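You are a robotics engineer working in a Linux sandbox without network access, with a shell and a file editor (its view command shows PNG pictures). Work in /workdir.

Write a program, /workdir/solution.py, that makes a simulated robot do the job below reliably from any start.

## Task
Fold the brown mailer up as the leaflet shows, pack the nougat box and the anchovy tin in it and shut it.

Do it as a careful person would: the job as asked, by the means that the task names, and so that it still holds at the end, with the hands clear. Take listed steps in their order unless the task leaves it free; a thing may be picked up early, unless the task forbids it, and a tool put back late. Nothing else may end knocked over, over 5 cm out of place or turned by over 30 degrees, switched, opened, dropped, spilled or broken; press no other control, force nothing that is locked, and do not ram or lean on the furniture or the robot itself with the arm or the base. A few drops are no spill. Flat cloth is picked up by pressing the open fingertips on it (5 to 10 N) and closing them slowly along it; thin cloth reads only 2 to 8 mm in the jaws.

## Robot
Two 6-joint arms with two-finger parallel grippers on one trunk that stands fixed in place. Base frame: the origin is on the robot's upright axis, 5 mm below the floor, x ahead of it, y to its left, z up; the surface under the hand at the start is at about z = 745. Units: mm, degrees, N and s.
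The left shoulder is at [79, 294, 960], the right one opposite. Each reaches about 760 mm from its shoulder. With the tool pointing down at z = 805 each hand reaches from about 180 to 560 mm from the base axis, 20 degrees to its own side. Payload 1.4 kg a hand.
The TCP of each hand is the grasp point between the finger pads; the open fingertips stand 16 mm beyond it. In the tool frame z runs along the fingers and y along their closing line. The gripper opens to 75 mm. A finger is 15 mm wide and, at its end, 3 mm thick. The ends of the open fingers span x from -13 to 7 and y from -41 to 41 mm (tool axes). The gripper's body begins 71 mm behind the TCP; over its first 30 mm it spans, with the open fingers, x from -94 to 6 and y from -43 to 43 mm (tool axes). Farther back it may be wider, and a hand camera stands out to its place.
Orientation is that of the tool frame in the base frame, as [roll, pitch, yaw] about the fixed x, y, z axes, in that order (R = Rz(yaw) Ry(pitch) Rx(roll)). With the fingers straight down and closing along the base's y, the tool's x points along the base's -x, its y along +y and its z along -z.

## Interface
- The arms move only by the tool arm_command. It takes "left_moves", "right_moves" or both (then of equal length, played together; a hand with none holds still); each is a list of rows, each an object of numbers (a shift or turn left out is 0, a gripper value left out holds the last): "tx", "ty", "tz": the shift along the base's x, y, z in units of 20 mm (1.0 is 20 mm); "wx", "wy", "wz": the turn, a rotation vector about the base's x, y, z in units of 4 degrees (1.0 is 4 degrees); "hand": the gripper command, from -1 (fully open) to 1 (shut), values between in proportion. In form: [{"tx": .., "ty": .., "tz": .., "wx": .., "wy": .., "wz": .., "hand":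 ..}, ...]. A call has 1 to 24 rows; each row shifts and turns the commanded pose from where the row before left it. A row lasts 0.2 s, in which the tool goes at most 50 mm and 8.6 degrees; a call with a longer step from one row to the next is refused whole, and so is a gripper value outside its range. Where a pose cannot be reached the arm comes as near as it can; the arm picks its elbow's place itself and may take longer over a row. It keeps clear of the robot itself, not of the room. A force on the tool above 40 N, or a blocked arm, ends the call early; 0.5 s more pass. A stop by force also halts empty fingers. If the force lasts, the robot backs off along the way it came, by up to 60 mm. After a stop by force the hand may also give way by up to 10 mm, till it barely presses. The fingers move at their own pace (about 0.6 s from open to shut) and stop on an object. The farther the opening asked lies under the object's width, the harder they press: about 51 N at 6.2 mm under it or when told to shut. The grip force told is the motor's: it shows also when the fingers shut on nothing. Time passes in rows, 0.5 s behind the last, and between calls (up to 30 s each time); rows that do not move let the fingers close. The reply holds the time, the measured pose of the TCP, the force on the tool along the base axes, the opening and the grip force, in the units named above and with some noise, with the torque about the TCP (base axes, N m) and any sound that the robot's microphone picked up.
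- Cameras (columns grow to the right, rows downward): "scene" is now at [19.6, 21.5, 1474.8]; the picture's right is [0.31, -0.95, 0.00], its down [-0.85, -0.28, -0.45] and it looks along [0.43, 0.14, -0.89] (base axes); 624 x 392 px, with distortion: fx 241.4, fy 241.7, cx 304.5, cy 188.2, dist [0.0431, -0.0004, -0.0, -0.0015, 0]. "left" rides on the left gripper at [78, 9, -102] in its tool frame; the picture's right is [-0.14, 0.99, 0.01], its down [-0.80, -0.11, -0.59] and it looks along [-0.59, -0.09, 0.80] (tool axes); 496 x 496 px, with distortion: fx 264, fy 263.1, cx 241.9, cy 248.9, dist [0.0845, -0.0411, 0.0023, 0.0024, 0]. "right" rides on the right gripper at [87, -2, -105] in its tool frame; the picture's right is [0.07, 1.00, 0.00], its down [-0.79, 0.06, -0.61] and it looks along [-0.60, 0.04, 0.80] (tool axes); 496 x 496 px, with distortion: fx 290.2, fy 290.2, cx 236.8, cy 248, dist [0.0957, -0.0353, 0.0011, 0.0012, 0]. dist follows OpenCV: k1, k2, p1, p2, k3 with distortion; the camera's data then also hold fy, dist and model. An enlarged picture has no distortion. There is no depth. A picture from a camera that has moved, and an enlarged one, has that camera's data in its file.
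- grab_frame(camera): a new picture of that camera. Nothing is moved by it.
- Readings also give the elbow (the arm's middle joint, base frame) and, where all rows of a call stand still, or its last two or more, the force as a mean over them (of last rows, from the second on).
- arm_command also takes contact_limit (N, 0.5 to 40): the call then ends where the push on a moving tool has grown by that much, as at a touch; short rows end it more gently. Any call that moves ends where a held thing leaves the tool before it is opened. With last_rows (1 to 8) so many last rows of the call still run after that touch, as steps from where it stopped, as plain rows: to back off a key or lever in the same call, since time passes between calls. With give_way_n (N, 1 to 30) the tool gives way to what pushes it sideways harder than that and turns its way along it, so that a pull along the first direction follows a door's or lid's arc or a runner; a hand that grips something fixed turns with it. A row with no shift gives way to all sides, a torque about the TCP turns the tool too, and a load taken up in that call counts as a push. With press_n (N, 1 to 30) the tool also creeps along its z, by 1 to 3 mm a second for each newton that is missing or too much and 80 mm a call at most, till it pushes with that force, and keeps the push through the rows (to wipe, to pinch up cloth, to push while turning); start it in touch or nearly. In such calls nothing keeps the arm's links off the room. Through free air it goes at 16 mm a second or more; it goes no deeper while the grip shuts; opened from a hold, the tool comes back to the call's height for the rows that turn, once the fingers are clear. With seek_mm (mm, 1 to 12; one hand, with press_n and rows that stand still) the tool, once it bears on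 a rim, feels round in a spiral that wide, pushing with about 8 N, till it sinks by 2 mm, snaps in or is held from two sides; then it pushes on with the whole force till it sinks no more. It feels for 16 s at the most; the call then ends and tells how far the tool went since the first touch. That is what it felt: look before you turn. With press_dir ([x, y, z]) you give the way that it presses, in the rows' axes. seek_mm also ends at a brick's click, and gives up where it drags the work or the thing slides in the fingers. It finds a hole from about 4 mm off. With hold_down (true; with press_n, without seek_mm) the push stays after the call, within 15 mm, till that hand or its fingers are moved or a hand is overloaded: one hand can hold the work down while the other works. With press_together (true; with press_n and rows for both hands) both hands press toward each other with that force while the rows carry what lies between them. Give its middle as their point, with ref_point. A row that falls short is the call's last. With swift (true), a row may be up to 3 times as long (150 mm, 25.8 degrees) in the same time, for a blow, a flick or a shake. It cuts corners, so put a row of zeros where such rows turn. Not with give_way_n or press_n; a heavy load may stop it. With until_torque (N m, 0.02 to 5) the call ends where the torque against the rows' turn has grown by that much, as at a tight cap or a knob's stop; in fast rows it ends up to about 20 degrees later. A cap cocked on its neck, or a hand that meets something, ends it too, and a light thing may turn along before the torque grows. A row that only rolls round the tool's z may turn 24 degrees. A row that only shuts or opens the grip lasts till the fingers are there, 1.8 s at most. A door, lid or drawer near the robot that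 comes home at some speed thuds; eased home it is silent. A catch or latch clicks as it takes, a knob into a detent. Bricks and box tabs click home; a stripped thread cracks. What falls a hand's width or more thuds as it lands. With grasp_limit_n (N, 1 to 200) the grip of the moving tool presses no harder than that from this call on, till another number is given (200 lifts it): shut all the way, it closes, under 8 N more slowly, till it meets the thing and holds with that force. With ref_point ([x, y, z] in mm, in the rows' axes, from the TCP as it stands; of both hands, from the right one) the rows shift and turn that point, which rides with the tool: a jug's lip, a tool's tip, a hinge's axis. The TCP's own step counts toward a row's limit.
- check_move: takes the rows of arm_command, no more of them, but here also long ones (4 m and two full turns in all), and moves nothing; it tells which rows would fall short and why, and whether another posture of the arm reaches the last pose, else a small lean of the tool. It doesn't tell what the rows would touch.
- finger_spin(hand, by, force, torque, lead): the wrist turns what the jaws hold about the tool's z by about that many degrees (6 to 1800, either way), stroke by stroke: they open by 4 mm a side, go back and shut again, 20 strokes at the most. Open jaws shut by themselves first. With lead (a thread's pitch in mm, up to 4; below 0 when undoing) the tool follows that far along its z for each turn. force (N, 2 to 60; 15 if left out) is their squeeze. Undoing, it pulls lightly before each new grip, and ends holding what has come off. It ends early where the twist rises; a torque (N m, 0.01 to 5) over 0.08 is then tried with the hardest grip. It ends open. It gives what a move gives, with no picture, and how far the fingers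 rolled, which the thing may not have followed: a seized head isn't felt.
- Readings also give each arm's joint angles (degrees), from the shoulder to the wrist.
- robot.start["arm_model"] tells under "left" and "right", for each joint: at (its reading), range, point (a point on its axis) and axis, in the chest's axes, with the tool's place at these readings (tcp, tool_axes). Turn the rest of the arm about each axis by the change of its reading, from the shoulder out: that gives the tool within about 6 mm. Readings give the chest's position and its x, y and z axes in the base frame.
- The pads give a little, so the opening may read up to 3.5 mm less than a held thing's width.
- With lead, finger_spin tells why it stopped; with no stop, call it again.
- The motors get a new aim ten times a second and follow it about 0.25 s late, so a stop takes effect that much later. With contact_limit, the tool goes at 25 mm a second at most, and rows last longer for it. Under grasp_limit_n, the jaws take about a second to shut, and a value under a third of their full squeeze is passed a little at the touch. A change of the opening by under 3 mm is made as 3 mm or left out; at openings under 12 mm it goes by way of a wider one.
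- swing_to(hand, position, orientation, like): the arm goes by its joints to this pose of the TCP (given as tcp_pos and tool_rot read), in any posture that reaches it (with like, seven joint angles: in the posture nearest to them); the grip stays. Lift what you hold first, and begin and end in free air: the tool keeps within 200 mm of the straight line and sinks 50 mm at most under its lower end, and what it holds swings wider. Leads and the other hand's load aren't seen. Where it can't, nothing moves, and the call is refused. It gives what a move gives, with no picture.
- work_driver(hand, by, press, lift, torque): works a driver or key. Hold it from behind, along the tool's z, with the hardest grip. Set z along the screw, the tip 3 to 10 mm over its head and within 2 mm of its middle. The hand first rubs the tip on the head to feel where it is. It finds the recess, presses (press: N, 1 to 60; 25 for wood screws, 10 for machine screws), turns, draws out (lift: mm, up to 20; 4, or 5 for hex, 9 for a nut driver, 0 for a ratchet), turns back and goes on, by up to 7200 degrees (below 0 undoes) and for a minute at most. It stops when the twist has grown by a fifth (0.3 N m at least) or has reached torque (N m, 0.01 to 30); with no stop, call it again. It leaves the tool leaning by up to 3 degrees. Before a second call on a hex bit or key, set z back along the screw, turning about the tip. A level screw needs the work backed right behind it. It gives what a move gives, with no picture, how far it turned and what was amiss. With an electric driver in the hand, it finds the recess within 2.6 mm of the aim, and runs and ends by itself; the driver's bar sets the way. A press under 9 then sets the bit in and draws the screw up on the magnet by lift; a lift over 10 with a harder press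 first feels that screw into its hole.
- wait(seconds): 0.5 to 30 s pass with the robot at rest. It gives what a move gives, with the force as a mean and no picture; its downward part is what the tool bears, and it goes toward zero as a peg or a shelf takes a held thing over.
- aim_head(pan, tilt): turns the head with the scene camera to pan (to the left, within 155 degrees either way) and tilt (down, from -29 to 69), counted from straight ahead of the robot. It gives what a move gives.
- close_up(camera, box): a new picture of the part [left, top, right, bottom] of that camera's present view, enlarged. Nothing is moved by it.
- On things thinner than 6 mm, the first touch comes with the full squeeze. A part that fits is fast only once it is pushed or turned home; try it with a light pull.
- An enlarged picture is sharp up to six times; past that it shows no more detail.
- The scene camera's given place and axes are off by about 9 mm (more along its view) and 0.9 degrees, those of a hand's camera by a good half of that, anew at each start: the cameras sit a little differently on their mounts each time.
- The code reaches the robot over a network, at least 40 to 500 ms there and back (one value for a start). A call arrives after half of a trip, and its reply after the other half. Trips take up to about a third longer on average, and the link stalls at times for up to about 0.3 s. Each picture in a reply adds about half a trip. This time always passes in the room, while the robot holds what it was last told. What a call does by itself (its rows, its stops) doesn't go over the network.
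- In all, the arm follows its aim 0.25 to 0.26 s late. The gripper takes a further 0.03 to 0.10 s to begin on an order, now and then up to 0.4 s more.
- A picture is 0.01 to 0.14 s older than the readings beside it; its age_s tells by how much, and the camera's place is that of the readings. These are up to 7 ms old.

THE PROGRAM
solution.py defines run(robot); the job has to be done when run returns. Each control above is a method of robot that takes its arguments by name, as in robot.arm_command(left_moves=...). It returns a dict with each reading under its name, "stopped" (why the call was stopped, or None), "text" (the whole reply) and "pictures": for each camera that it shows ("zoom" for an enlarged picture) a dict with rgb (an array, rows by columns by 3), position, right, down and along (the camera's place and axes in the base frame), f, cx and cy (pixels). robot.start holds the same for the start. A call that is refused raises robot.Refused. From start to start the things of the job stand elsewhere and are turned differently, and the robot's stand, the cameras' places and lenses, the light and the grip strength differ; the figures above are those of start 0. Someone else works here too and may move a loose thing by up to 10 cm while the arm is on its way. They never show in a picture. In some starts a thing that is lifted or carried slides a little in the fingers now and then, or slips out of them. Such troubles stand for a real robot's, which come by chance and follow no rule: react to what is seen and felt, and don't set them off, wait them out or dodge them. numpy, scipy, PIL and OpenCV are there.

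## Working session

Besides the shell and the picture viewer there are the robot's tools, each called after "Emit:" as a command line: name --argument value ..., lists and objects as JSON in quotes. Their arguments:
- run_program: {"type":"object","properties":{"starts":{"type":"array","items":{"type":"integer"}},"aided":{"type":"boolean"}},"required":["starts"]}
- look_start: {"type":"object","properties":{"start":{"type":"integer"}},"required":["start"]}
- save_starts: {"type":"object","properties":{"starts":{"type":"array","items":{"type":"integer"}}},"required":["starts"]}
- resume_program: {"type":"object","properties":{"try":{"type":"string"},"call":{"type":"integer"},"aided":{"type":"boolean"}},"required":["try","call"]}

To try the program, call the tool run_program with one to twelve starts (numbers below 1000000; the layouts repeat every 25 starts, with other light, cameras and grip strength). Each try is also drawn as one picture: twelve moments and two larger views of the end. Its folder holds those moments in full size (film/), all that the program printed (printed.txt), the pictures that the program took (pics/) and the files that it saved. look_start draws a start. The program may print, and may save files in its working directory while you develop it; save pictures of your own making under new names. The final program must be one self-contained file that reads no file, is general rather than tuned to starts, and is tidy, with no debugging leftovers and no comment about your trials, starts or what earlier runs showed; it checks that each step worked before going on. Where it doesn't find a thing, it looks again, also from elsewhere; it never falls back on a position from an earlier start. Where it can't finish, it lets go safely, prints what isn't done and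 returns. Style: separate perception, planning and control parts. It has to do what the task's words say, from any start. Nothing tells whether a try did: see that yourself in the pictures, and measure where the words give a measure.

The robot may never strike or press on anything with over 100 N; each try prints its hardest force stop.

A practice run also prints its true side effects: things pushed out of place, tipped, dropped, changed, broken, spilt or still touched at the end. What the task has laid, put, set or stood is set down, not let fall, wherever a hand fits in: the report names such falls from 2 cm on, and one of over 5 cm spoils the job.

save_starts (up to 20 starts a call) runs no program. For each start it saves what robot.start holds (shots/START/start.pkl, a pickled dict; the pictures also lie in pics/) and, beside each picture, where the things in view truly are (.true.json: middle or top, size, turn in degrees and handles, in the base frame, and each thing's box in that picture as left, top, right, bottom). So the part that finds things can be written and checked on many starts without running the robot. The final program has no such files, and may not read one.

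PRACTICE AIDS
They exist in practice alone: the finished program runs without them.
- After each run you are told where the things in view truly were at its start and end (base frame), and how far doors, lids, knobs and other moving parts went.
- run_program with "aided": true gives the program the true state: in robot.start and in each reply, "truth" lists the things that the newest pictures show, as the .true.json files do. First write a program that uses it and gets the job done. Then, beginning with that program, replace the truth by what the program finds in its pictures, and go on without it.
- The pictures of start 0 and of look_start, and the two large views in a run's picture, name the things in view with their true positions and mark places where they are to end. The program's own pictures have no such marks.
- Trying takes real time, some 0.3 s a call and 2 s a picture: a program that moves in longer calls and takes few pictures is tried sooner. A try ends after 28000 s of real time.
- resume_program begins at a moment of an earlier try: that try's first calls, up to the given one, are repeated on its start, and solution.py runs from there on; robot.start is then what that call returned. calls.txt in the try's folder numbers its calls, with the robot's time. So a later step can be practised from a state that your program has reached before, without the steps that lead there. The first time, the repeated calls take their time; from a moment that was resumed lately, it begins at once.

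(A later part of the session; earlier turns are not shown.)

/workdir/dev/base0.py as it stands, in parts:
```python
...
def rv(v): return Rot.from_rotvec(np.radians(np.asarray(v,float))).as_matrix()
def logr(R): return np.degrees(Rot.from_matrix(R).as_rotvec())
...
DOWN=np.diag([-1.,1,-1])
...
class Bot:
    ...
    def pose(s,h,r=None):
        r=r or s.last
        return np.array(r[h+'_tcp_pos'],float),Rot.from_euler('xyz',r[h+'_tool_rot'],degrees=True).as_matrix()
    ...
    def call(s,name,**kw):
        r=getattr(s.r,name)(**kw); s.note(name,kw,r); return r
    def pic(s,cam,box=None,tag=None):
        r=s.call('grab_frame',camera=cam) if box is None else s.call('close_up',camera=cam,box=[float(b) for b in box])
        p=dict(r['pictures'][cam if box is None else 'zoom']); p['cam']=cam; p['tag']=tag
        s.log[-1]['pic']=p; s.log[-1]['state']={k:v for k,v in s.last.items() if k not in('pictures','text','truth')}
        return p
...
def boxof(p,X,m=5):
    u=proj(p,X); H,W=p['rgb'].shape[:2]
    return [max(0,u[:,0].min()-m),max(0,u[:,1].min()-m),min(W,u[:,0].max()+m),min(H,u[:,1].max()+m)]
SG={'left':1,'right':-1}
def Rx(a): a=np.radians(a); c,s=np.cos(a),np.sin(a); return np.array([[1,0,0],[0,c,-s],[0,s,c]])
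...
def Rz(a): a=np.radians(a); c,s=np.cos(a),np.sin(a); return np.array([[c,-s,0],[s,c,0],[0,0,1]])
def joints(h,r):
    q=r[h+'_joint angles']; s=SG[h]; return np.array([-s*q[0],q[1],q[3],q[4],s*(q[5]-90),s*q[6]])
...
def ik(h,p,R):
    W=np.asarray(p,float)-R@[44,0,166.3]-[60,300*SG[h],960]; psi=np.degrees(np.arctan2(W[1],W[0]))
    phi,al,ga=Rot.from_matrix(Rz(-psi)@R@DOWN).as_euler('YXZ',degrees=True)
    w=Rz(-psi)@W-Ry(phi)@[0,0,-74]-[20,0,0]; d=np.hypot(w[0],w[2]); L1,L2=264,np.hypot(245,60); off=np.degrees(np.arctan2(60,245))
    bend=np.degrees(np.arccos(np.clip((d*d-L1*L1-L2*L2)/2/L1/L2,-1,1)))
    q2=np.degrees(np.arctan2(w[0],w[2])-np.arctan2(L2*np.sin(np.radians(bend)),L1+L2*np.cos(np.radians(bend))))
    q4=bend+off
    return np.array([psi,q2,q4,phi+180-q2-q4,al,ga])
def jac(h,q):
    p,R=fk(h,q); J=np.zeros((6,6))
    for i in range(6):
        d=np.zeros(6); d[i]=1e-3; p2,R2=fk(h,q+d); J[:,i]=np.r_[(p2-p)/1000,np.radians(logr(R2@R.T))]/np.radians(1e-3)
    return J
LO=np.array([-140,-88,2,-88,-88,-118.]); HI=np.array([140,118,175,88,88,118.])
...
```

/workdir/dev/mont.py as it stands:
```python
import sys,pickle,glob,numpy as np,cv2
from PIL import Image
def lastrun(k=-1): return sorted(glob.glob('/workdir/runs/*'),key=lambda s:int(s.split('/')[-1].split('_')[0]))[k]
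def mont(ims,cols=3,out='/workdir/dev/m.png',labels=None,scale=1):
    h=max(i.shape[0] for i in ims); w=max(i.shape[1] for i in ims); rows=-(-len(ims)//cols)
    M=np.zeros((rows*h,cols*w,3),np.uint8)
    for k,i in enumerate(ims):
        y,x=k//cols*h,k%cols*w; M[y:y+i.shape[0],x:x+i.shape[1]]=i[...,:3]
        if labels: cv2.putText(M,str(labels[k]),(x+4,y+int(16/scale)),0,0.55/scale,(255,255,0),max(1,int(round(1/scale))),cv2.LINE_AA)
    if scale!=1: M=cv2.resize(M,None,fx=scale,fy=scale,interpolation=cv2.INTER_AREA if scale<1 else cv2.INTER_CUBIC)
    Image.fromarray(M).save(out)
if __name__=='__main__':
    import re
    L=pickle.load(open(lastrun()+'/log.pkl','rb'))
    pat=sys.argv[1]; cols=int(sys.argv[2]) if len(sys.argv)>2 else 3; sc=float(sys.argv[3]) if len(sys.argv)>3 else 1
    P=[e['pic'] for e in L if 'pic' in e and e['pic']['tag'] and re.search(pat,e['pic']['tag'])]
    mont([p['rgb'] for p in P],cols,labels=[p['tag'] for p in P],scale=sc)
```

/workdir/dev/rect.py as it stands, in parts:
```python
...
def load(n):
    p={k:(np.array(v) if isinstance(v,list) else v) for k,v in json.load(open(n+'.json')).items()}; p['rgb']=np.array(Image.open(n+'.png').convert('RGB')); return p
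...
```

```bash
cd /workdir; cat > dev/an5.py <<'E'
exec(open('dev/base0.py').read())
np.set_printoptions(precision=2,formatter={'float':lambda x:'%5.2f'%x})
D=pickle.load(open('dev/cal.pkl','rb'))
for st in D:
  for h in SG:
    O=D[st][h]; qc=np.array([ik(h,*o['cmd']) for o in O]); q=np.array([joints(h,o['state']) for o in O]); e=(qc-q)[1:]
    d=[]
    for a,b in zip(O,O[1:]):
        (p0,R0),(p1,R1)=a['cmd'],b['cmd']; d.append(ik(h,p1,R1)-ik(h,p1+(p0-p1)*.15,rv(logr(R0@R1.T)*.15)@R1))
    d=np.array(d); ok=abs(e).max(1)<4
    f=lambda s,g:np.array([g(e[ok&(d[:,j]*s>.7),j]) if (ok&(d[:,j]*s>.7)).any() else np.nan for j in range(6)])
    print(st,h,ok.sum(),'+',f(1,np.mean),f(1,np.std),'-',f(-1,np.mean),f(-1,np.std))
    if st==16 and h=='right':
        for i in range(len(e)): print(q[i+1].round().astype(int).tolist(),d[i],e[i])
L=pickle.load(open('runs/005_start12/log.pkl','rb'))
print({k for e in L for k in e})
E
time python3 dev/an5.py
```

```text
12 left 0 + [  nan   nan   nan   nan   nan   nan] [  nan   nan   nan   nan   nan   nan] - [  nan   nan   nan   nan   nan   nan] [  nan   nan   nan   nan   nan   nan]
12 right 21 + [ 0.45  1.48  0.72  0.50  0.68  0.56] [ 0.15  0.30  0.29  0.40  0.19  0.16] - [-0.02 -1.19 -1.27 -1.03 -0.81 -0.94] [ 0.14  0.14  0.70  0.43  0.38  0.13]
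16 left 7 + [ 0.14  2.03  0.30  1.69  0.78  0.81] [ 0.09  0.43  0.13  0.54  0.06  0.12] - [-0.36 -1.46 -2.37 -0.46 -0.86 -0.60] [ 0.07  0.12  0.92  0.18  0.09  0.12]
16 right 21 + [ 0.13  1.27  0.97  0.60  0.70  0.61] [ 0.27  0.39  0.37  0.49  0.18  0.22] - [-0.23 -1.82 -0.99 -0.81 -0.73 -0.44] [ 0.13  0.27  0.78  0.42  0.24  0.21]
[36, 34, 80, 54, -11, -34] [ 0.26 -1.15 -0.34  2.45 -2.28  4.66] [ 0.50 -2.00 -0.45  0.44 -0.63  0.42]
[34, 50, 59, 76, -4, -33] [-0.40  3.28 -3.79  3.49  1.24  0.37] [-0.32  1.24 -1.42  1.01  0.73  0.50]
[33, 43, 88, 18, 2, -61] [ 0.42 -0.17  4.26 -10.09 -0.76 -5.08] [ 0.10 -1.68  0.86 -1.18 -0.16 -0.80]
[38, 38, 93, 34, -18, -39] [ 1.12 -0.47  1.40  1.62 -3.54  2.77] [ 0.40 -1.91  1.07  0.80 -0.69  0.17]
[40, 45, 70, 80, -21, -3] [ 0.74  1.28 -2.07  5.41 -1.46  4.88] [ 0.35  1.11 -0.90  0.71 -0.80  0.53]
[36, 46, 58, 58, 1, 4] [-0.78  0.24 -0.57 -4.61  3.82  0.15] [-0.07 -0.31  0.20 -1.66  0.42  0.24]
[23, 42, 71, 74, -3, -50] [-2.74 -0.95  2.92  2.14  0.75 -7.38] [-0.24 -1.38  0.68  0.25  0.48 -0.51]
[48, 61, 44, 66, -26, -84] [ 3.28  7.24 -11.12  3.29 -4.53 -4.58] [-0.09  1.52 -1.12  0.86 -0.74 -0.66]
[27, 35, 92, 47, 25, -64] [-3.43 -1.26  3.13  0.73  7.81  3.97] [-0.09 -1.65  1.26 -0.31  1.01  0.58]
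[41, 51, 84, 64, -13, 57] [ 2.56 -5.98 14.99 -11.68 -7.51 16.62] [ 0.22 -2.13  1.42 -1.24 -0.87  0.61]
[13, 20, 114, 35, 23, -49] [-2.41 -9.30 12.76 -12.11  1.54 -19.97] [-0.39 -1.47  0.98 -0.55  0.74 -0.23]
[19, 38, 91, 35, 16, 64] [ 0.08  1.08  0.73 -3.14 -0.65 17.72] [ 0.29  1.16  0.06 -1.07 -0.67  0.61]
[20, 38, 86, 36, 6, 0] [ 0.06 -0.20 -0.99  1.24 -1.70 -9.50] [ 0.26 -0.73 -1.15  0.85 -0.79 -0.31]
[43, 45, 62, 65, -17, -64] [ 3.03  3.98 -8.09  7.93 -1.94 -9.90] [-0.39  1.92 -1.96  1.40 -0.60 -0.12]
[21, 46, 81, 44, 9, -38] [-3.30  2.13 -0.12 -0.82  4.13  4.08] [-0.13  1.40  0.57 -0.25  0.80  0.96]
[42, 50, 61, 56, 1, 64] [ 2.16 -1.84  1.67 -1.18 -0.69 16.30] [ 0.35 -2.10  1.46 -1.00 -0.84  0.66]
[45, 39, 92, 46, -23, 54] [ 0.39 -0.67  3.52 -0.77 -3.44 -2.10] [ 0.43 -1.60  0.92 -0.47 -1.16 -0.60]
[23, 24, 99, 31, -5, -67] [-1.57 -4.24  6.62 -6.49 -0.35 -20.03] [-0.34 -1.62  0.63 -0.39  0.17 -0.36]
[41, 66, 36, 71, 5, -3] [ 3.13 11.03 -18.65 11.52  0.22  9.44] [ 0.06  0.54  0.59 -0.05  0.51  0.56]
[41, 33, 102, 42, -16, 68] [-0.49 -5.48 10.57 -6.53 -3.24 11.39] [-0.07 -1.92  1.08 -0.68 -0.89  0.96]
[11, 43, 94, 35, 22, -34] [-3.76 -2.36  8.03 -10.01  4.29 -17.39] [-0.39 -2.09  1.22 -0.43  0.72 -0.38]
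0 left 20 + [ 0.39  0.62  1.60  0.12  0.58  0.64] [ 0.19  0.53  0.44  0.41  0.22  0.17] - [-0.46 -1.71 -0.05 -1.24 -0.72 -0.77] [ 0.13  0.24  0.79  0.39  0.16  0.19]
0 right 21 + [ 0.31  0.88  1.17  0.58  0.75  0.70] [ 0.21  0.35  0.60  0.37  0.21  0.24] - [-0.06 -1.76 -0.58 -0.82 -0.93 -0.66] [ 0.25  0.42  0.60  0.37  0.25  0.17]
{'right_grip_force', '9.07 times; it has an f, cx and cy of its own', '8.83 times; it has an f, cx and cy of its own', 'left_ft_force', '9.62 times; it has an f, cx and cy of its own', '9.18 times; it has an f, cx and cy of its own', 'wall', 'pic', '9.73 times; it has an f, cx and cy of its own', 'state', '9.50 times; it has an f, cx and cy of its own', '9.53 times; it has an f, cx and cy of its own', 'left hand out of reach, approached as far as the arm can', "left joints allow a turn about the tool's z of", '8.87 times; it has an f, cx and cy of its own', 'left_grip_width', 'right_grip_width', 'left_mean force', 'time_s', 'cmd', '8.79 times; it has an f, cx and cy of its own', '9.57 times; it has an f, cx and cy of its own', '8.89 times; it has an f, cx and cy of its own', '9.35 times; it has an f, cx and cy of its own', 'head pan, tilt', '10.05 times; it has an f, cx and cy of its own', '5.73 times; it has an f, cx and cy of its own', '9.74 times; it has an f, cx and cy of its own', '8.67 times; it has an f, cx and cy of its own', 'kw', 'right_mean force', '9.41 times; it has an f, cx and cy of its own', '8.61 times; it has an f, cx and cy of its own', '8.99 times; it has an f, cx and cy of its own', '4.45 times; it has an f, cx and cy of its own', '9.65 times; it has an f, cx and cy of its own', 'text', 'arm_model', 'taken', 'left_tcp_pos', 'left_joint angles', 'right_tcp_pos', 'right_ft_force', '4.62 times; it has an f, cx and cy of its own',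 'left_elbow', '9.21 times; it has an f, cx and cy of its own', '9.01 times; it has an f, cx and cy of its own', 'call', '9.72 times; it has an f, cx and cy of its own', '8.66 times; it has an f, cx and cy of its own', "right joints allow a turn about the tool's z of", '9.26 times; it has an f, cx and cy of its own', '8.86 times; it has an f, cx and cy of its own', '8.65 times; it has an f, cx and cy of its own', 'right_elbow', '9.17 times; it has an f, cx and cy of its own', '8.24 times; it has an f, cx and cy of its own', '9.40 times; it has an f, cx and cy of its own', '8.73 times; it has an f, cx and cy of its own', 'chest position', '9.13 times; it has an f, cx and cy of its own', '8.52 times; it has an f, cx and cy of its own', '9.45 times; it has an f, cx and cy of its own', 'right_torque', '9.55 times; it has an f, cx and cy of its own', 'left_torque', 'left_tool_rot', 'right_joint angles', 'stopped', 'truth', '9.05 times; it has an f, cx and cy of its own', 'right_tool_rot', '9.33 times; it has an f, cx and cy of its own', 'chest axes', 'left_grip_force', '9.09 times; it has an f, cx and cy of its own'}
real	0m0.503s
user	0m0.600s
sys	0m0.077s
```

```bash
cd /workdir; cat > dev/an6.py <<'E'
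exec(open('dev/base0.py').read())
for st in (12,16):
  L=pickle.load(open(f'runs/005_start{st}/log.pkl','rb'))
  n=0
  for e in L:
    if e['call']=='arm_command':
        n+=1; err=ik('left',*e['cmd']['left'])-joints('left',e)
        if (st==12 and n<6) or (st==16 and 8<n<13): print(n,e['time_s'],len(e['kw'].get('left_moves',[])),ik('left',*e['cmd']['left']),joints('left',e),[(k,v) for k,v in e.items() if 'reach' in k],e['stopped'])
E
python3 dev/an6.py
```

```text
1 1.2 2 [ 27.1   2.8 101.7  75.5   0.  -27.1] [ 27.5   4.4 100.3  77.2   0.4 -28.2] [] None
2 10.2 19 [-21.6  72.8  32.5  81.2 -14.7  67.3] [-21.1  71.1  35.5  79.2 -13.9  66.5] [] None
3 12.9 23 [-51.2  58.9  64.5  60.1  35.2 -35.7] [-22.3  75.7  24.9  85.9 -13.   62.6] [('left hand out of reach, approached as far as the arm can', 'row 2 (row 2: joint 4 at its end (1 is at the shoulder); short by 2.0 mm and 6.0 degrees)')] None
4 17.0 16 [-44.7  31.9  96.1  24.   -6.3  27.2] [-21.4  46.2 112.5  -9.1 -47.  115.1] [('left hand out of reach, approached as far as the arm can', 'row 9 (row 9: joint 6 at its end (1 is at the shoulder); short by 3.0 mm and 2.0 degrees)')] None
5 20.6 17 [-45.   44.5  62.4  59.7   9.9 -62.9] [-19.9  75.8  22.8  82.7 -37.8  57.8] [('left hand out of reach, approached as far as the arm can', 'row 7 (row 7: joint 4 at its end (1 is at the shoulder); short by 4.0 mm and 2.0 degrees)')] None
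9 30.4 17 [-32.5  45.8  72.3  63.2 -21.2  72.3] [-32.7  47.1  72.2  63.8 -20.3  71.5] [] None
10 32.4 21 [-37.8  48.1  71.9  52.5  25.2 -41. ] [-33.   62.3  38.1  86.8  -8.8  41.2] [('left hand out of reach, approached as far as the arm can', 'row 6 (row 6: joint 4 at its end (1 is at the shoulder); short by 9.0 mm and 7.0 degrees)')] None
11 35.6 16 [-33.8  37.2  91.   26.5 -13.9  31.2] [-36.4  36.2 124.6 -26.4 -37.1 115.8] [('left hand out of reach, approached as far as the arm can', 'row 12 (row 12: joint 6 at its end (1 is at the shoulder); short by 7.0 mm and 5.0 degrees)')] None
12 37.6 6 [-41.2  32.  106.6  19.5   9.   38.8] [-43.5  28.5 139.5 -29.1 -13.8 116.5] [] None
```

```bash
cd /workdir; cat > dev/ctl0.py <<'E'
def grav(q):
    s2=np.sin(np.radians(q[1]))*264; f=np.sin(np.radians(q[1]+q[2]-13.8))*252; ph=np.radians(q[1]+q[2]+q[3]); w=np.sin(ph)*(74+90*np.cos(np.radians(q[4]))); w5=np.cos(ph)*np.sin(np.radians(q[4]))*90
    return np.array([0,(s2*3+f*1.9+w*1.)/1000,(f*1.9+w)/500,w/160,w5/90,0])
KP=np.array([80,80,80,10,10,10.])
class Arm:
    def __init__(s,b,h,P):
        s.b=b; s.h=h; s.P={k:np.array(v) for k,v in P.items()}; s.q=joints(h,b.last); s.s=np.zeros(6); s.F=np.zeros(3); s.integ=np.zeros(6)
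        s.fr=s.P['fr']; s.bias=s.P['bias']; s.w=b.last[h+'_grip_width']
    def fk(s,q):
        p,R=fk(s.h,q+s.P['off']+s.P['flex']*grav(q)); return p+s.P['bt']+R@[0,0,16],R
    def ik(s,p,R):
        qt=ik(s.h,p-s.P['bt']-R@[0,0,16],R); q=qt-s.P['off']; q=qt-s.P['off']-s.P['flex']*grav(q); q=qt-s.P['off']-s.P['flex']*grav(q)
        if np.linalg.norm(s.fk(q)[0]-p)>1 or (q<LO+1.5).any() or (q>HI-1.5).any() or q[2]<18: raise ValueError(f'unreachable {s.h} {p} {q}')
        return q
    def now(s): return s.fk(s.qnow())
    def qnow(s): return ik(s.h,*s.b.pose(s.h))
    def goal(s): return s.fk(s.q)
    def plan(s,wps,v=20,va=6):
        out=[]; p0,R0=s.goal(); F0=s.F; w0=s.w; q0=s.q
        for w in wps:
            p=np.array(w.get('p',p0),float)+w.get('d',0); R=w.get('R',R0); F=np.array(w.get('F',F0),float); wd=w.get('w',w0); r=logr(R@R0.T)
            n=int(np.ceil(max(w.get('n',1),np.linalg.norm(p-p0)/w.get('v',v),np.linalg.norm(r)/va))); q1=s.ik(p,R)
            if w.get('j'): n=max(n,int(abs(q1-q0).max()/4)+1)
            for t in np.arange(1,n+1)/n: out.append((q0+(q1-q0)*t if w.get('j') else s.ik(p0+(p-p0)*t,rv(r*t)@R0),F0+(F-F0)*t,w0+(wd-w0)*t))
            p0,R0,F0,w0,q0=p,R,F,wd,q1
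        return out
    def row(s,q,F,w):
        s.s=np.clip(s.s+(q-s.q)/.12,-1,1); s.q=q; s.F=F; s.w=w
        qc=q+s.bias+s.fr*s.s+s.integ
        if F.any():
            R=fk(s.h,q)[1]; qc=qc+np.degrees(jac(s.h,q).T@np.r_[F,np.cross(R[:,2]*.016,F)]/KP)
        qc=np.clip(qc,LO+.7,HI-.7); qc[2]=max(qc[2],17)
        p,R=fk(s.h,qc); p0,R0=s.b.cmd[s.h]; d=p-p0; r=logr(R@R0.T)
        d*=min(1,49/(np.linalg.norm(d)+1e-9)); r*=min(1,8.4/(np.linalg.norm(r)+1e-9)); s.b.cmd[s.h]=(p0+d,rv(r)@R0)
        return dict(zip(('tx','ty','tz','wx','wy','wz','hand'),map(float,[*d/20,*r/4,np.clip(1-w/37.5,-1,1)])))
    def lag(s): return ik(s.h,*s.b.cmd[s.h])-s.qnow()
    def rep(s,tag=''):
        p,R=s.now(); g,G=s.goal(); print(tag,s.h[0],f"#{len(s.b.log)-1}",'p',p,'e',p-g,logr(R@G.T),'lag',s.lag(),'F',s.b.last[s.h+'_ft_force'],'w',s.b.last[s.h+'_grip_width'])
def play(b,plans,**kw):
    n=max(len(p) for p in plans.values())
    for i in range(0,n,24):
        rows={a.h+'_moves':[a.row(*p[min(k,len(p)-1)]) for k in range(i,min(n,i+24))] for a,p in plans.items()}
        r=b.call('arm_command',**rows,**kw)
        odd=[l for l in r['text'].split('\n') if not l.startswith(('time_s','left_','right_','chest','head','left joints','right joints'))]
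        if odd or r['stopped']: print('NOTE',odd,r['stopped'])
    return r
def mv(a,*wps,v=20,**kw): return play(a.b,{a:a.plan(wps,v)},**kw)
def settle(a,n=3,tol=.7):
    for i in range(n):
        if np.linalg.norm(a.now()[0]-a.goal()[0])<tol: break
        e=a.q-a.qnow(); big=abs(e)>.05; same=big&(a.s*np.sign(e)>.9); a.integ[same]+=e[same]; a.s[big]=np.sign(e[big])
        mv(a,{})
def angles(b,tag='',cams=('left','right')):
    b.truth={}
    for c in cams: b.pic(c,tag=f'{c[0]}_{tag}')
    m=b.truth.get('brown mailer',{})
    print('  >>',tag,m.get('centre'),m.get('yaw'),m.get('tilt'),{''.join(w[0] for w in k.split()):t['now'] for k,t in sorted(b.truth.items()) if abs(t.get('now',0))>0})
CAL16={'left':{'off': [-0.16, -1.94, 1.42, -0.75, -0.39, 3.55],'bt': [2.63, 5.15, -3.27], 'flex': [0,1.04, 0.03, 1.0, 0.27,0],'fr':[.25,1.6,1.2,.9,.8,.7],'bias':[-.1,.25,-.9,.55,0,.1]},
 'right':{'off': [-0.05, -2.28, 0.48, -2.08, -2.27, -0.7],'bt': [-13.45, 7.07, -6.66], 'flex': [0,1.64, -0.73, 0.7, 0.01,0],'fr':[.25,1.5,1.1,.7,.72,.52],'bias':[-.03,-.27,-.1,-.1,0,.1]}}
E
cat > dev/exp/e3.py <<'E'
def go(b):
    L,R=Arm(b,'left',CAL16['left']),Arm(b,'right',CAL16['right']); T=734.8
    b.call('aim_head',pan=0,tilt=62); sc=b.pic('scene')
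    def shot(tag): b.pic('scene',boxof(sc,[[480,20,T],[290,-260,T]]),tag='s_'+tag); angles(b,tag)
    play(b,{L:L.plan([dict(p=[385,40,T+60],R=Rz(-60)@DOWN,w=0,j=1)],35),R:R.plan([dict(p=[385,-245,T+60],R=DOWN,w=0,j=1)],35)})
    L.rep();R.rep()
    for d in ([0,0,-20],[10,0,0],[-3,0,0],[0,5,0],[-7,-5,-20]):
        mv(R,dict(d=d)); R.rep('mv'); settle(R,1); R.rep(' s1'); settle(R,1); R.rep(' s2')
    mv(L,dict(p=[385,40,T+3]),v=10); L.rep('dn')
    for F in (2,5,10,15): mv(L,dict(F=[0,0,-F],n=2),{},{}); L.rep(F)
    mv(R,dict(p=[385,-245,T]),v=5); R.rep('dn')
    for F in (2,4,1): mv(R,dict(F=[0,0,-F],n=2),{},{}); R.rep(F)
    shot('0')
    mv(R,dict(p=[385,-226,T]),v=3); R.rep('in')
    mv(R,dict(F=[0,4,-1],n=3)); R.rep('push'); shot('1')
    mv(R,dict(F=[0,4,0],n=1))
    for a in (5,10,20,35,50):
        mv(R,dict(p=[385,-100-126*np.cos(np.radians(a)),T+126*np.sin(np.radians(a))]),v=3); R.rep(a); shot(f'a{a}')
    mv(R,dict(F=[0,0,0]),dict(d=[0,-60,0]),v=10); shot('rel')
E
cat dev/base0.py dev/ctl0.py dev/exp/e3.py > solution.py
```

```text
(no output)
```

Emit:
run_program --starts '[16]' --aided true

```text
start 16: the program ran to its end; ended at 49 s after 59 calls; force stops 0; side effects: parcel is still touched; picture: runs/006_start16/film.png
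truly, at the start (base frame, mm): brown mailer middle [385.0, -4.0, 736.0], turned -90.0 degrees; nougat box middle [308.0, -323.0, 743.0], turned 109.0 degrees; brown mailer inside top [389.0, -4.0, 738.0], turned -90.0 degrees; anchovy tin middle [465.0, 285.0, 745.0], turned 5.0 degrees; brown mailer right wall top middle [386.0, -162.0, 736.0], turned to -0.0 degrees (shut 90.0, open 0.0); brown mailer right inner wall middle [386.0, -195.0, 736.0], turned to 0.0 degrees (shut 90.0, open 0.0); brown mailer right outer wall middle [385.0, -128.0, 736.0], turned to -0.0 degrees (shut 90.0, open 0.0); brown mailer right front ear middle [302.0, -118.0, 736.0], turned to -0.0 degrees (shut 90.0, open 0.0); brown mailer right back ear middle [468.0, -117.0, 736.0], turned to -0.0 degrees (shut 90.0, open 0.0); brown mailer front wall middle [300.0, -5.0, 736.0], turned to 0.0 degrees (shut 90.0, open 0.0); brown mailer back wall middle [469.0, -4.0, 736.0], turned to -0.0 degrees (shut 90.0, open 0.0); brown mailer right lid wing middle [553.0, -108.0, 736.0], turned to 0.0 degrees (shut 90.0, open 0.0); steel barrel middle [381.0, 660.0, 782.0], turned -66.0 degrees; brown mailer lid middle [552.0, -3.0, 736.0], turned to -0.0 degrees (shut 90.0, open 0.0); mailer leaflet middle [501.0, -462.0, 867.0], turned -118.0 degrees; brown mailer left front ear middle [301.0, 109.0, 736.0], turned to -0.0 degrees (shut 90.0, open 0.0)
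truly, at the end (base frame, mm): brown mailer middle [385.0, -4.0, 736.0], turned -90.0 degrees; nougat box middle [308.0, -323.0, 743.0], turned 109.0 degrees; brown mailer inside top [389.0, -4.0, 738.0], turned -90.0 degrees; brown mailer left outer wall middle [384.0, 120.0, 736.0], turned to 0.0 degrees (shut 90.0, open 0.0); brown mailer front wall middle [300.0, -5.0, 736.0], turned to 0.0 degrees (shut 90.0, open 0.0); brown mailer back wall middle [469.0, -4.0, 736.0], turned to 0.0 degrees (shut 90.0, open 0.0); brown mailer left front ear middle [301.0, 109.0, 736.0], turned to 0.0 degrees (shut 90.0, open 0.0); brown mailer left back ear middle [467.0, 110.0, 736.0], turned to 0.0 degrees (shut 90.0, open 0.0); brown mailer left wall top middle [384.0, 154.0, 736.0], turned to -0.0 degrees (shut 90.0, open 0.0); brown mailer right inner wall middle [386.0, -195.0, 736.0], turned to 0.0 degrees (shut 90.0, open 0.0); brown mailer right wall top middle [386.0, -162.0, 736.0], turned to -0.0 degrees (shut 90.0, open 0.0); brown mailer left inner wall middle [384.0, 187.0, 736.0], turned to -0.0 degrees (shut 90.0, open 0.0); brown mailer right outer wall middle [385.0, -128.0, 736.0], turned to -0.0 degrees (shut 90.0, open 0.0); brown mailer right front ear middle [302.0, -118.0, 736.0], turned to -0.0 degrees (shut 90.0, open 0.0); brown mailer lid middle [552.0, -3.0, 736.0], turned to -0.0 degrees (shut 90.0, open 0.0); brown mailer right back ear middle [468.0, -117.0, 736.0], turned to -0.0 degrees (shut 90.0, open 0.0)
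truly, parts that move: brown mailer right wall top turns from 90 (shut) to 0 (open) degrees: -0 at the start, -0 to -0 on the way, -0 at the end; brown mailer right inner wall turns from 90 (shut) to 0 (open) degrees: 0 at the start, 0 to 0 on the way, 0 at the end; brown mailer right outer wall turns from 90 (shut) to 0 (open) degrees: -0 at the start, -0 to -0 on the way, -0 at the end; brown mailer right front ear turns from 90 (shut) to 0 (open) degrees: -0 at the start, -0 to -0 on the way, -0 at the end; brown mailer right back ear turns from 90 (shut) to 0 (open) degrees: -0 at the start, -0 to -0 on the way, -0 at the end; brown mailer front wall turns from 90 (shut) to 0 (open) degrees: 0 at the start, 0 to 0 on the way, 0 at the end; brown mailer back wall turns from 90 (shut) to 0 (open) degrees: -0 at the start, -0 to -0 on the way, 0 at the end; brown mailer right lid wing turns from 90 (shut) to 0 (open) degrees: 0 at the start, 0 to 0 on the way, 0 at the end
```

```bash
cd /workdir; cat $(ls -d runs/* | tail -1)/out.txt; python3 dev/mont.py '^[sr]_' 6 0.5
```

```text
 l #3 p [384.4  35.5 795. ] e [-0.6 -4.5  0.2] [-0.8  0.7  0.1] lag [-0.3  1.2 -0.8 -1.   0.3  0.7] F [-4.1, 3.8, -1.0] w 0.0
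 r #3 p [ 383.1 -245.1  793.3] e [-1.9 -0.1 -1.5] [ 0.1  0.3 -0.1] lag [-0.2  1.1  0.7 -0.7  0.6  0.7] F [0.3, 1.2, 2.1] w 0.0
mv r #4 p [ 379.4 -245.5  773.8] e [-5.6 -0.5 -1. ] [-0.   1.2 -0.1] lag [-0.2  1.1  0.7 -1.6  0.6  0.7] F [-0.1, 0.7, 1.1] w 0.0
 s1 r #5 p [ 388.2 -244.4  775.9] e [3.2 0.6 1.1] [ 0.1 -0.7  0.3] lag [ 0.2 -1.6 -1.1 -1.2 -0.7  0.5] F [-1.0, -0.7, -3.3] w 0.0
 s2 r #6 p [ 385.9 -245.6  776.1] e [ 0.9 -0.6  1.4] [-0.  -0.5  0.1] lag [-0.2  1.7  0.6  0.2 -0.6 -0.5] F [-0.1, 0.1, 1.9] w 0.0
mv r #7 p [ 398.4 -245.2  774.4] e [ 3.4 -0.2 -0.4] [-0.  -0.9 -0. ] lag [-0.2  1.3 -1.4  0.7 -0.6  0.5] F [-3.3, 0.1, 1.0] w 0.0
 s1 r #8 p [ 397.6 -244.8  775.6] e [2.6 0.2 0.8] [ 0.2 -0.6 -0. ] lag [-0.2  1.5 -1.3  1.1  0.6  0.4] F [-4.4, 0.0, 0.5] w 0.0
 s2 r #9 p [ 391.5 -245.   773.7] e [-3.5  0.  -1.1] [-0.1  0.6  0.2] lag [ 0.1  1.4  0.5  0.9 -0.7  0.4] F [-0.2, 0.1, 2.8] w 0.0
mv r #10 p [ 387.4 -245.2  774.4] e [-4.5 -0.2 -0.4] [-0.3  0.8  0.3] lag [ 0.  -1.5  0.5 -0.8 -0.5  0.1] F [3.8, -0.3, -0.3] w 0.0
 s1 r #11 p [ 393.5 -244.9  776.4] e [1.5 0.1 1.6] [ 0.2 -0.6 -0. ] lag [-0.2 -1.1 -1.6 -0.4  0.6 -0.4] F [-1.1, 0.5, -2.1] w 0.0
 s2 r #12 p [ 395.6 -244.1  776.9] e [3.6 0.9 2.1] [ 0.1 -0.7  0.2] lag [ 0.1  1.7 -1.2  0.7 -0.7 -0.4] F [-3.9, -0.3, 0.1] w 0.0
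mv r #13 p [ 395.2 -242.   774.4] e [ 3.2 -2.  -0.4] [ 0.  -0.3  0.1] lag [ 0.5  1.2 -1.1  0.7 -0.7 -0.7] F [-4.8, -1.3, 1.0] w 0.0
 s1 r #14 p [ 391.7 -239.7  774.5] e [-0.3  0.3 -0.3] [-0.1  0.1  0.2] lag [ 0.4 -1.6  0.7  0.6 -0.6 -0.8] F [4.5, -0.1, -1.8] w 0.0
 s2 r #14 p [ 391.7 -239.7  774.5] e [-0.3  0.3 -0.3] [-0.1  0.1  0.2] lag [ 0.4 -1.6  0.7  0.6 -0.6 -0.8] F [4.5, -0.1, -1.8] w 0.0
mv r #15 p [ 380.4 -243.6  752.8] e [-4.6  1.4 -2. ] [-0.4  1.  -0. ] lag [-0.4  1.1  0.6 -1.3 -0.5  0.8] F [0.2, -0.1, 1.0] w 0.0
 s1 r #16 p [ 387.4 -243.5  754.7] e [ 2.4  1.5 -0.1] [ 0.3 -0.7  0.4] lag [-0.5 -1.4  0.5 -0.7  0.5  0.5] F [4.2, 1.1, -1.7] w 0.0
 s2 r #17 p [ 389.3 -244.8  755.1] e [4.4 0.2 0.4] [ 0.1 -0.9  0.2] lag [-0.5  1.5 -1.4  0.7 -0.7 -0.4] F [-4.6, 0.3, 0.4] w 0.0
dn l #18 p [379.   37.3 737.5] e [-6.  -2.7 -0.3] [-0.2  1.5  0.2] lag [-0.1  1.4  1.1 -1.6  0.3  0.3] F [-0.5, -0.2, 3.2] w 0.0
2 l #19 p [378.6  36.9 737.2] e [-6.4 -3.1 -0.6] [-0.2  1.5  0.1] lag [ 0.   1.9  1.3 -2.1  0.1  0.3] F [0.2, -0.4, 5.8] w 0.0
5 l #20 p [378.6  37.1 736.8] e [-6.4 -2.9 -1. ] [-0.2  1.6  0.2] lag [-0.   2.7  1.7 -2.8 -0.1  0.3] F [-0.4, -0.1, 7.6] w 0.0
10 l #21 p [377.7  36.4 736.2] e [-7.3 -3.6 -1.6] [-0.2  1.7  0.1] lag [ 0.1  4.1  2.3 -3.9 -0.5  0.3] F [-1.0, 2.0, 13.5] w 0.0
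15 l #22 p [377.4  36.5 735.8] e [-7.6 -3.5 -2. ] [-0.3  1.6  0.1] lag [ 0.1  5.6  2.6 -4.7 -1.   0.3] F [2.5, -1.9, 20.9] w 0.0
dn r #23 p [ 385.9 -246.8  732.3] e [ 0.9 -1.8 -2.5] [-0.2 -0.2 -0.1] lag [-0.3  1.2  0.5 -0.7 -0.5 -0.3] F [0.3, 0.3, 1.2] w 0.0
2 r #24 p [ 388.  -246.8  731.2] e [ 3.  -1.8 -3.6] [-0.1 -0.6 -0.1] lag [-0.2  1.5  0.7 -0.9 -0.7 -0.3] F [-0.1, 0.3, 3.9] w 0.0
4 r #25 p [ 388.  -246.8  731.1] e [ 3.  -1.8 -3.7] [-0.1 -0.6 -0.1] lag [-0.2  1.9  0.9 -1.5 -0.8 -0.3] F [-0.2, 0.5, 4.9] w 0.0
1 r #26 p [ 388.  -246.8  731.2] e [ 3.  -1.8 -3.6] [-0.1 -0.6 -0.1] lag [-0.2  1.3  0.6 -0.5 -0.6 -0.4] F [1.6, 0.8, 3.6] w 0.0
  >> 0 [385.0, -4.0, 736.0] -90.0 0 {}
in r #30 p [ 391.3 -229.   732.7] e [ 6.3 -3.  -2.1] [-0.1 -1.  -0.2] lag [ 0.5  1.3 -1.1  0.7 -0.6 -0.6] F [-3.9, -1.9, 1.6] w 0.0
push r #31 p [ 391.4 -222.8  733.1] e [ 6.4  3.2 -1.7] [ 0.6 -1.   0.1] lag [ 0.8  1.1 -1.1 -0.3  2.9 -1.2] F [-3.6, -3.0, 2.1] w 0.0
  >> 1 [385.0, -4.0, 736.0] -90.0 0 {}
5 r #36 p [ 396.2 -211.   748. ] e [11.2 14.5  2.2] [ 3.1 -1.8 -0.2] lag [ 0.4 -1.7 -0.7  0.4  0.7 -0.5] F [0.0, -0.7, -1.8] w 0.0
  >> a5 [385.0, -4.0, 736.0] -90.0 0 {}
10 r #40 p [ 396.3 -208.7  759. ] e [11.3 15.4  2.3] [ 3.2 -2.1 -0.1] lag [ 0.3 -1.5 -1.   0.9  0.6 -0.5] F [-0.7, -0.6, -2.2] w 0.0
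  >> a10 [385.0, -4.0, 736.0] -90.0 0 {}
20 r #44 p [ 396.3 -203.   781. ] e [11.3 15.4  3.1] [ 3.3 -2.2 -0. ] lag [ 0.4 -1.4 -1.   0.8  0.6 -0.6] F [0.4, -0.6, -2.9] w 0.0
  >> a20 [385.0, -4.0, 736.0] -90.0 0 {}
35 r #48 p [ 396.7 -187.5  810. ] e [11.7 15.8  3. ] [ 3.4 -2.4 -0. ] lag [ 0.4 -1.4 -1.1  0.9  0.6 -0.6] F [0.2, -0.5, -2.0] w 0.0
  >> a35 [385.0, -4.0, 736.0] -90.0 0 {}
50 r #52 p [ 395.4 -163.9  834. ] e [10.4 17.1  2.7] [ 3.6 -2.3  0.1] lag [ 0.3 -1.4 -1.3  0.9  0.5 -0.6] F [-0.1, -0.5, -2.5] w 0.0
  >> a50 [385.0, -4.0, 736.0] -90.0 0 {}
  >> rel [385.0, -4.0, 736.0] -90.0 0 {}
```

View /workdir/dev/m.png

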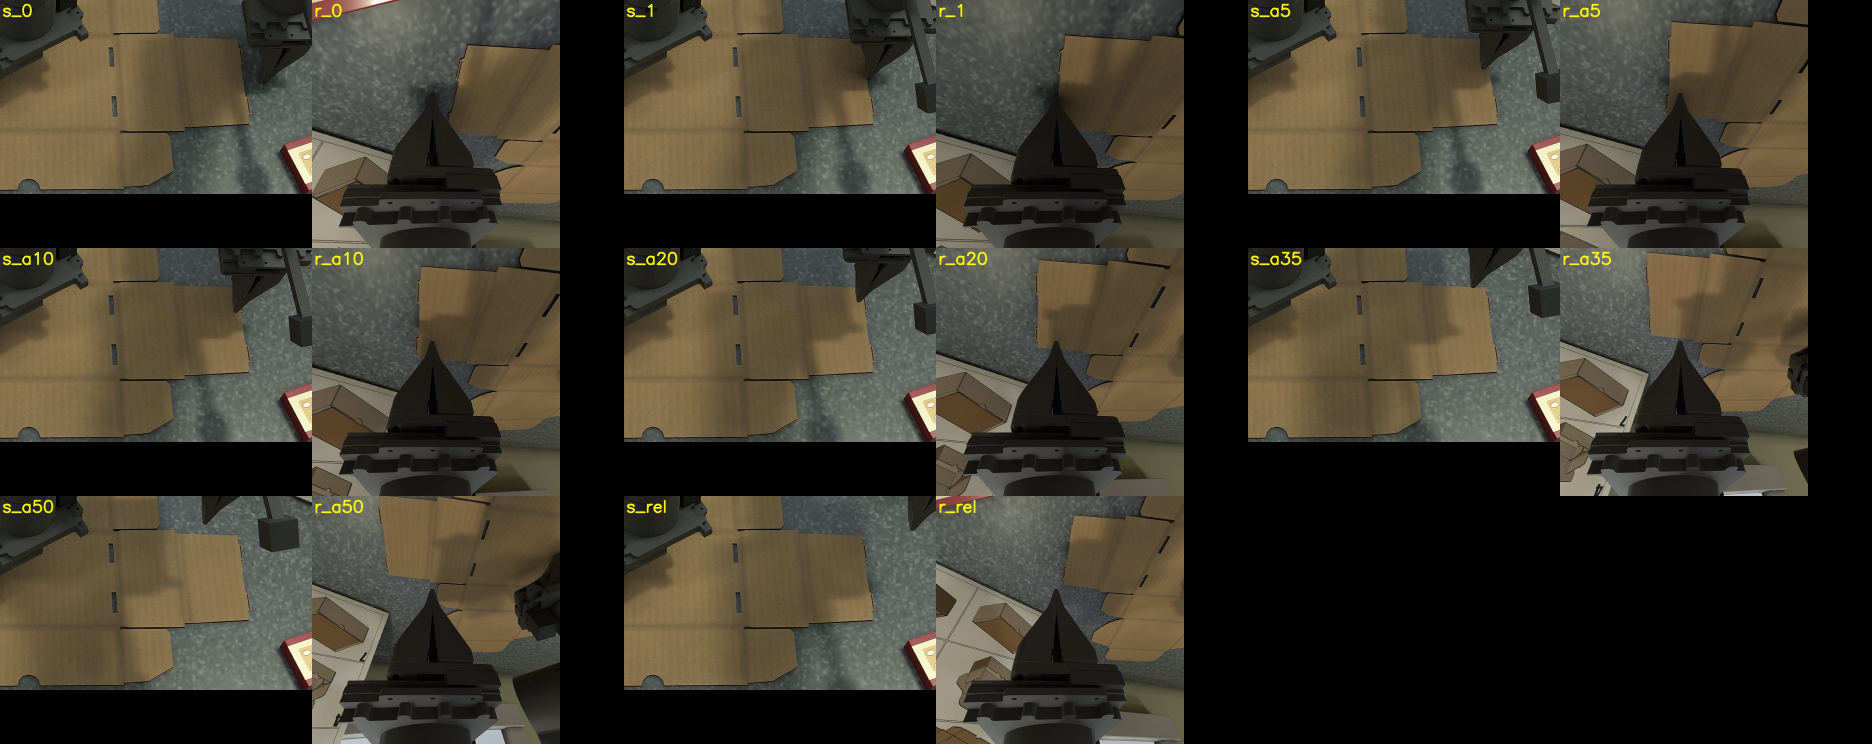

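```bash
cd /workdir; cat > dev/exp/e4.py <<'E'
def go(b):
    L,R=Arm(b,'left',CAL16['left']),Arm(b,'right',CAL16['right']); T=734.8; TR=731.3
    b.call('aim_head',pan=0,tilt=62); sc=b.pic('scene')
    def shot(tag): b.pic('scene',boxof(sc,[[430,-150,T],[340,-260,T]]),tag='s_'+tag); angles(b,tag,['right'])
    play(b,{L:L.plan([dict(p=[385,40,T+60],R=Rz(-60)@DOWN,w=0,j=1)],35),R:R.plan([dict(p=[385,-245,T+60],R=DOWN,w=0,j=1)],35)})
    mv(L,dict(p=[385,40,T+3],v=10),dict(F=[0,0,-15],n=3))
    for tag,Rt,w,F in [('v6',DOWN,0,6),('t20',Rx(20)@DOWN,0,6),('o20',Rx(20)@DOWN,50,6),('o45',Rx(45)@DOWN,50,6),('o65',Rx(65)@DOWN,70,6)]:
        o=Rt@[0,w/2+3,0]
        mv(R,dict(p=o+[385,-240,TR+30],R=Rt,w=w),dict(p=o+[385,-240,TR],v=5),dict(F=[0,0,-3]),{}); print(tag,'dn',R.now()[0]-o)
        mv(R,dict(p=o+[385,-224,TR],v=3),dict(F=[0,F,-3],n=5),{}); print(' push',R.now()[0]-o,R.lag()); shot(tag+'p')
        mv(R,dict(F=[0,F,0]),dict(d=[0,0,10],v=2)); print(' up',R.now()[0]-o,R.lag()); shot(tag+'u')
        mv(R,dict(F=[0,0,0],n=3),dict(d=[0,-30,0],v=10),dict(d=[0,0,30])); angles(b,'rel',['right'])
E
cat dev/base0.py dev/ctl0.py dev/exp/e4.py > solution.py
```

```text
(no output)
```

Emit:
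run_program --starts '[16]' --aided true

```text
start 16: the program ran to its end; ended at 59 s after 49 calls; force stops 0; side effects: parcel is still touched; picture: runs/007_start16/film.png
truly, at the start (base frame, mm): brown mailer middle [385.0, -4.0, 736.0], turned -90.0 degrees; nougat box middle [308.0, -323.0, 743.0], turned 109.0 degrees; brown mailer inside top [389.0, -4.0, 738.0], turned -90.0 degrees; anchovy tin middle [465.0, 285.0, 745.0], turned 5.0 degrees; brown mailer right wall top middle [386.0, -162.0, 736.0], turned to -0.0 degrees (shut 90.0, open 0.0); brown mailer right inner wall middle [386.0, -195.0, 736.0], turned to 0.0 degrees (shut 90.0, open 0.0); brown mailer right outer wall middle [385.0, -128.0, 736.0], turned to -0.0 degrees (shut 90.0, open 0.0); brown mailer right front ear middle [302.0, -118.0, 736.0], turned to -0.0 degrees (shut 90.0, open 0.0); brown mailer right back ear middle [468.0, -117.0, 736.0], turned to -0.0 degrees (shut 90.0, open 0.0); brown mailer front wall middle [300.0, -5.0, 736.0], turned to 0.0 degrees (shut 90.0, open 0.0); brown mailer back wall middle [469.0, -4.0, 736.0], turned to -0.0 degrees (shut 90.0, open 0.0); brown mailer right lid wing middle [553.0, -108.0, 736.0], turned to 0.0 degrees (shut 90.0, open 0.0); steel barrel middle [381.0, 660.0, 782.0], turned -66.0 degrees; brown mailer lid middle [552.0, -3.0, 736.0], turned to -0.0 degrees (shut 90.0, open 0.0); mailer leaflet middle [501.0, -462.0, 867.0], turned -118.0 degrees; brown mailer left front ear middle [301.0, 109.0, 736.0], turned to -0.0 degrees (shut 90.0, open 0.0)
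truly, at the end (base frame, mm): brown mailer middle [385.0, -2.0, 736.0], turned -90.0 degrees; nougat box middle [308.0, -323.0, 743.0], turned 109.0 degrees; brown mailer inside top [389.0, -2.0, 738.0], turned -90.0 degrees; anchovy tin middle [465.0, 285.0, 745.0], turned 5.0 degrees; brown mailer left outer wall middle [384.0, 122.0, 736.0], turned to 0.0 degrees (shut 90.0, open 0.0); brown mailer front wall middle [300.0, -2.0, 736.0], turned to 0.0 degrees (shut 90.0, open 0.0); brown mailer back wall middle [469.0, -2.0, 736.0], turned to 0.0 degrees (shut 90.0, open 0.0); brown mailer left front ear middle [301.0, 111.0, 736.0], turned to 0.0 degrees (shut 90.0, open 0.0); brown mailer left back ear middle [467.0, 112.0, 736.0], turned to 0.0 degrees (shut 90.0, open 0.0); brown mailer left wall top middle [384.0, 156.0, 736.0], turned to -0.0 degrees (shut 90.0, open 0.0); brown mailer right inner wall middle [386.0, -193.0, 738.0], turned to 1.2 degrees (shut 90.0, open 0.0); brown mailer left inner wall middle [384.0, 189.0, 736.0], turned to -0.0 degrees (shut 90.0, open 0.0); brown mailer right wall top middle [385.0, -160.0, 737.0], turned to 1.0 degrees (shut 90.0, open 0.0); brown mailer right outer wall middle [385.0, -126.0, 736.0], turned to 0.3 degrees (shut 90.0, open 0.0); brown mailer right front ear middle [302.0, -116.0, 736.0], turned to 0.0 degrees (shut 90.0, open 0.0); brown mailer right back ear middle [468.0, -115.0, 736.0], turned to 0.0 degrees (shut 90.0, open 0.0)
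truly, parts that move: brown mailer right wall top turns from 90 (shut) to 0 (open) degrees: -0 at the start, -0 to 4.1 on the way, 1 at the end; brown mailer right inner wall turns from 90 (shut) to 0 (open) degrees: 0 at the start, 0 to 3.9 on the way, 1.2 at the end; brown mailer right outer wall turns from 90 (shut) to 0 (open) degrees: -0 at the start, -0 to 3.1 on the way, 0.3 at the end; brown mailer right front ear turns from 90 (shut) to 0 (open) degrees: -0 at the start, -0 to -0 on the way, 0 at the end; brown mailer right back ear turns from 90 (shut) to 0 (open) degrees: -0 at the start, -0 to -0 on the way, 0 at the end; brown mailer front wall turns from 90 (shut) to 0 (open) degrees: 0 at the start, 0 to 0 on the way, 0 at the end; brown mailer back wall turns from 90 (shut) to 0 (open) degrees: -0 at the start, -0 to -0 on the way, 0 at the end; brown mailer right lid wing turns from 90 (shut) to 0 (open) degrees: 0 at the start, 0 to 0 on the way, 0 at the end
```

```bash
cd /workdir; cat $(ls -d runs/* | tail -1)/out.txt; python3 dev/mont.py '^s_' 4 0.6
```

```text
v6 dn [ 381.6 -240.8  731.1]
 push [ 382.6 -224.7  731.2] [ 1.6  1.4 -0.8 -3.   6.7 -1.8]
  >> v6p [385.0, -4.0, 736.0] -90.0 0 {}
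 up [ 383.2 -223.8  742.7] [ 1.6 -1.8 -1.4 -1.7  6.7 -1.8]
  >> v6u [385.0, -4.0, 736.0] -90.0 0 {'riw': 3.9, 'row': 1.2, 'rwt': 4.1}
  >> rel [385.0, -4.0, 736.0] -90.0 0 {'riw': 0.9, 'row': 0.5, 'rwt': 0.8}
t20 dn [ 380.6 -239.8  730.4]
 push [ 382.9 -224.2  731.2] [ 1.4  0.2  0.5 -1.6  5.8 -1.7]
  >> t20p [385.0, -4.0, 736.0] -90.0 0 {'riw': 0.9, 'row': 0.3, 'rwt': 0.8}
 up [ 383.6 -223.1  743.2] [ 1.4 -1.5 -1.2 -0.2  6.7 -1.8]
  >> t20u [385.0, -4.0, 736.0] -90.0 0 {'riw': 3.5, 'row': 2.9, 'rwt': 3.8}
  >> rel [385.0, -4.0, 736.0] -90.0 0 {'riw': 0.9, 'row': 0.1, 'rwt': 0.8}
o20 dn [ 380.4 -240.   731.1]
 push [ 380.6 -236.5  730.2] [ 2.6  2.   0.5 -3.3  6.8 -1.9]
  >> o20p [385.0, -4.0, 736.0] -90.0 0 {'riw': 0.9, 'row': 0.1, 'rwt': 0.8}
 up [ 381.9 -219.6  744.4] [ 1.1 -1.5 -1.3 -1.   5.6 -1.4]
  >> o20u [385.0, -2.0, 736.0] -90.0 0 {'riw': 2.5, 'row': 3.1, 'rwt': 2.8}
  >> rel [385.0, -2.0, 736.0] -90.0 0 {'riw': 1.1, 'row': 0.1, 'rwt': 0.9}
NOTE ['the right forearm leant on something, up to 5 N'] None
o45 dn [ 390.2 -241.   731. ]
 push [ 384.6 -220.5  732.5] [ 0.9 -0.   0.3 -0.1  3.2 -1. ]
  >> o45p [385.0, -2.0, 736.0] -90.0 0 {'riw': 1.1, 'row': 0.2, 'rwt': 0.9}
 up [ 384.5 -219.7  741. ] [ 0.9 -1.  -0.2  2.9  5.1 -1.4]
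  >> o45u [385.0, -2.0, 736.0] -90.0 0 {'riw': 2.0, 'row': 2.6, 'rwt': 2.3}
  >> rel [385.0, -2.0, 736.0] -90.0 0 {'riw': 1.2, 'row': 0.3, 'rwt': 1.0}
NOTE ['the right forearm leant on something, up to 27 N', 'stops so far: 1', 'stopped in row 5 (right hand): the arm was blocked; the commanded pose is now the measured one'] stopped in row 5 (right hand): the arm was blocked; the commanded pose is now the measured one
o65 dn [ 394.9 -244.3  767.3]
NOTE ['stops so far: 1'] None
 push [ 387.7 -215.9  777.7] [-1.2 10.7 -2.4 -1.2  6.7  8. ]
  >> o65p [385.0, -2.0, 736.0] -90.0 0 {'riw': 1.2, 'row': 0.3, 'rwt': 1.0}
NOTE ['stops so far: 1'] None
 up [ 382.4 -210.   800. ] [-1.2 10.1 -2.  -1.   6.6  8.3]
  >> o65u [385.0, -2.0, 736.0] -90.0 0 {'riw': 1.2, 'row': 0.3, 'rwt': 1.0}
NOTE ['stops so far: 1'] None
  >> rel [385.0, -2.0, 736.0] -90.0 0 {'riw': 1.2, 'row': 0.3, 'rwt': 1.0}
```

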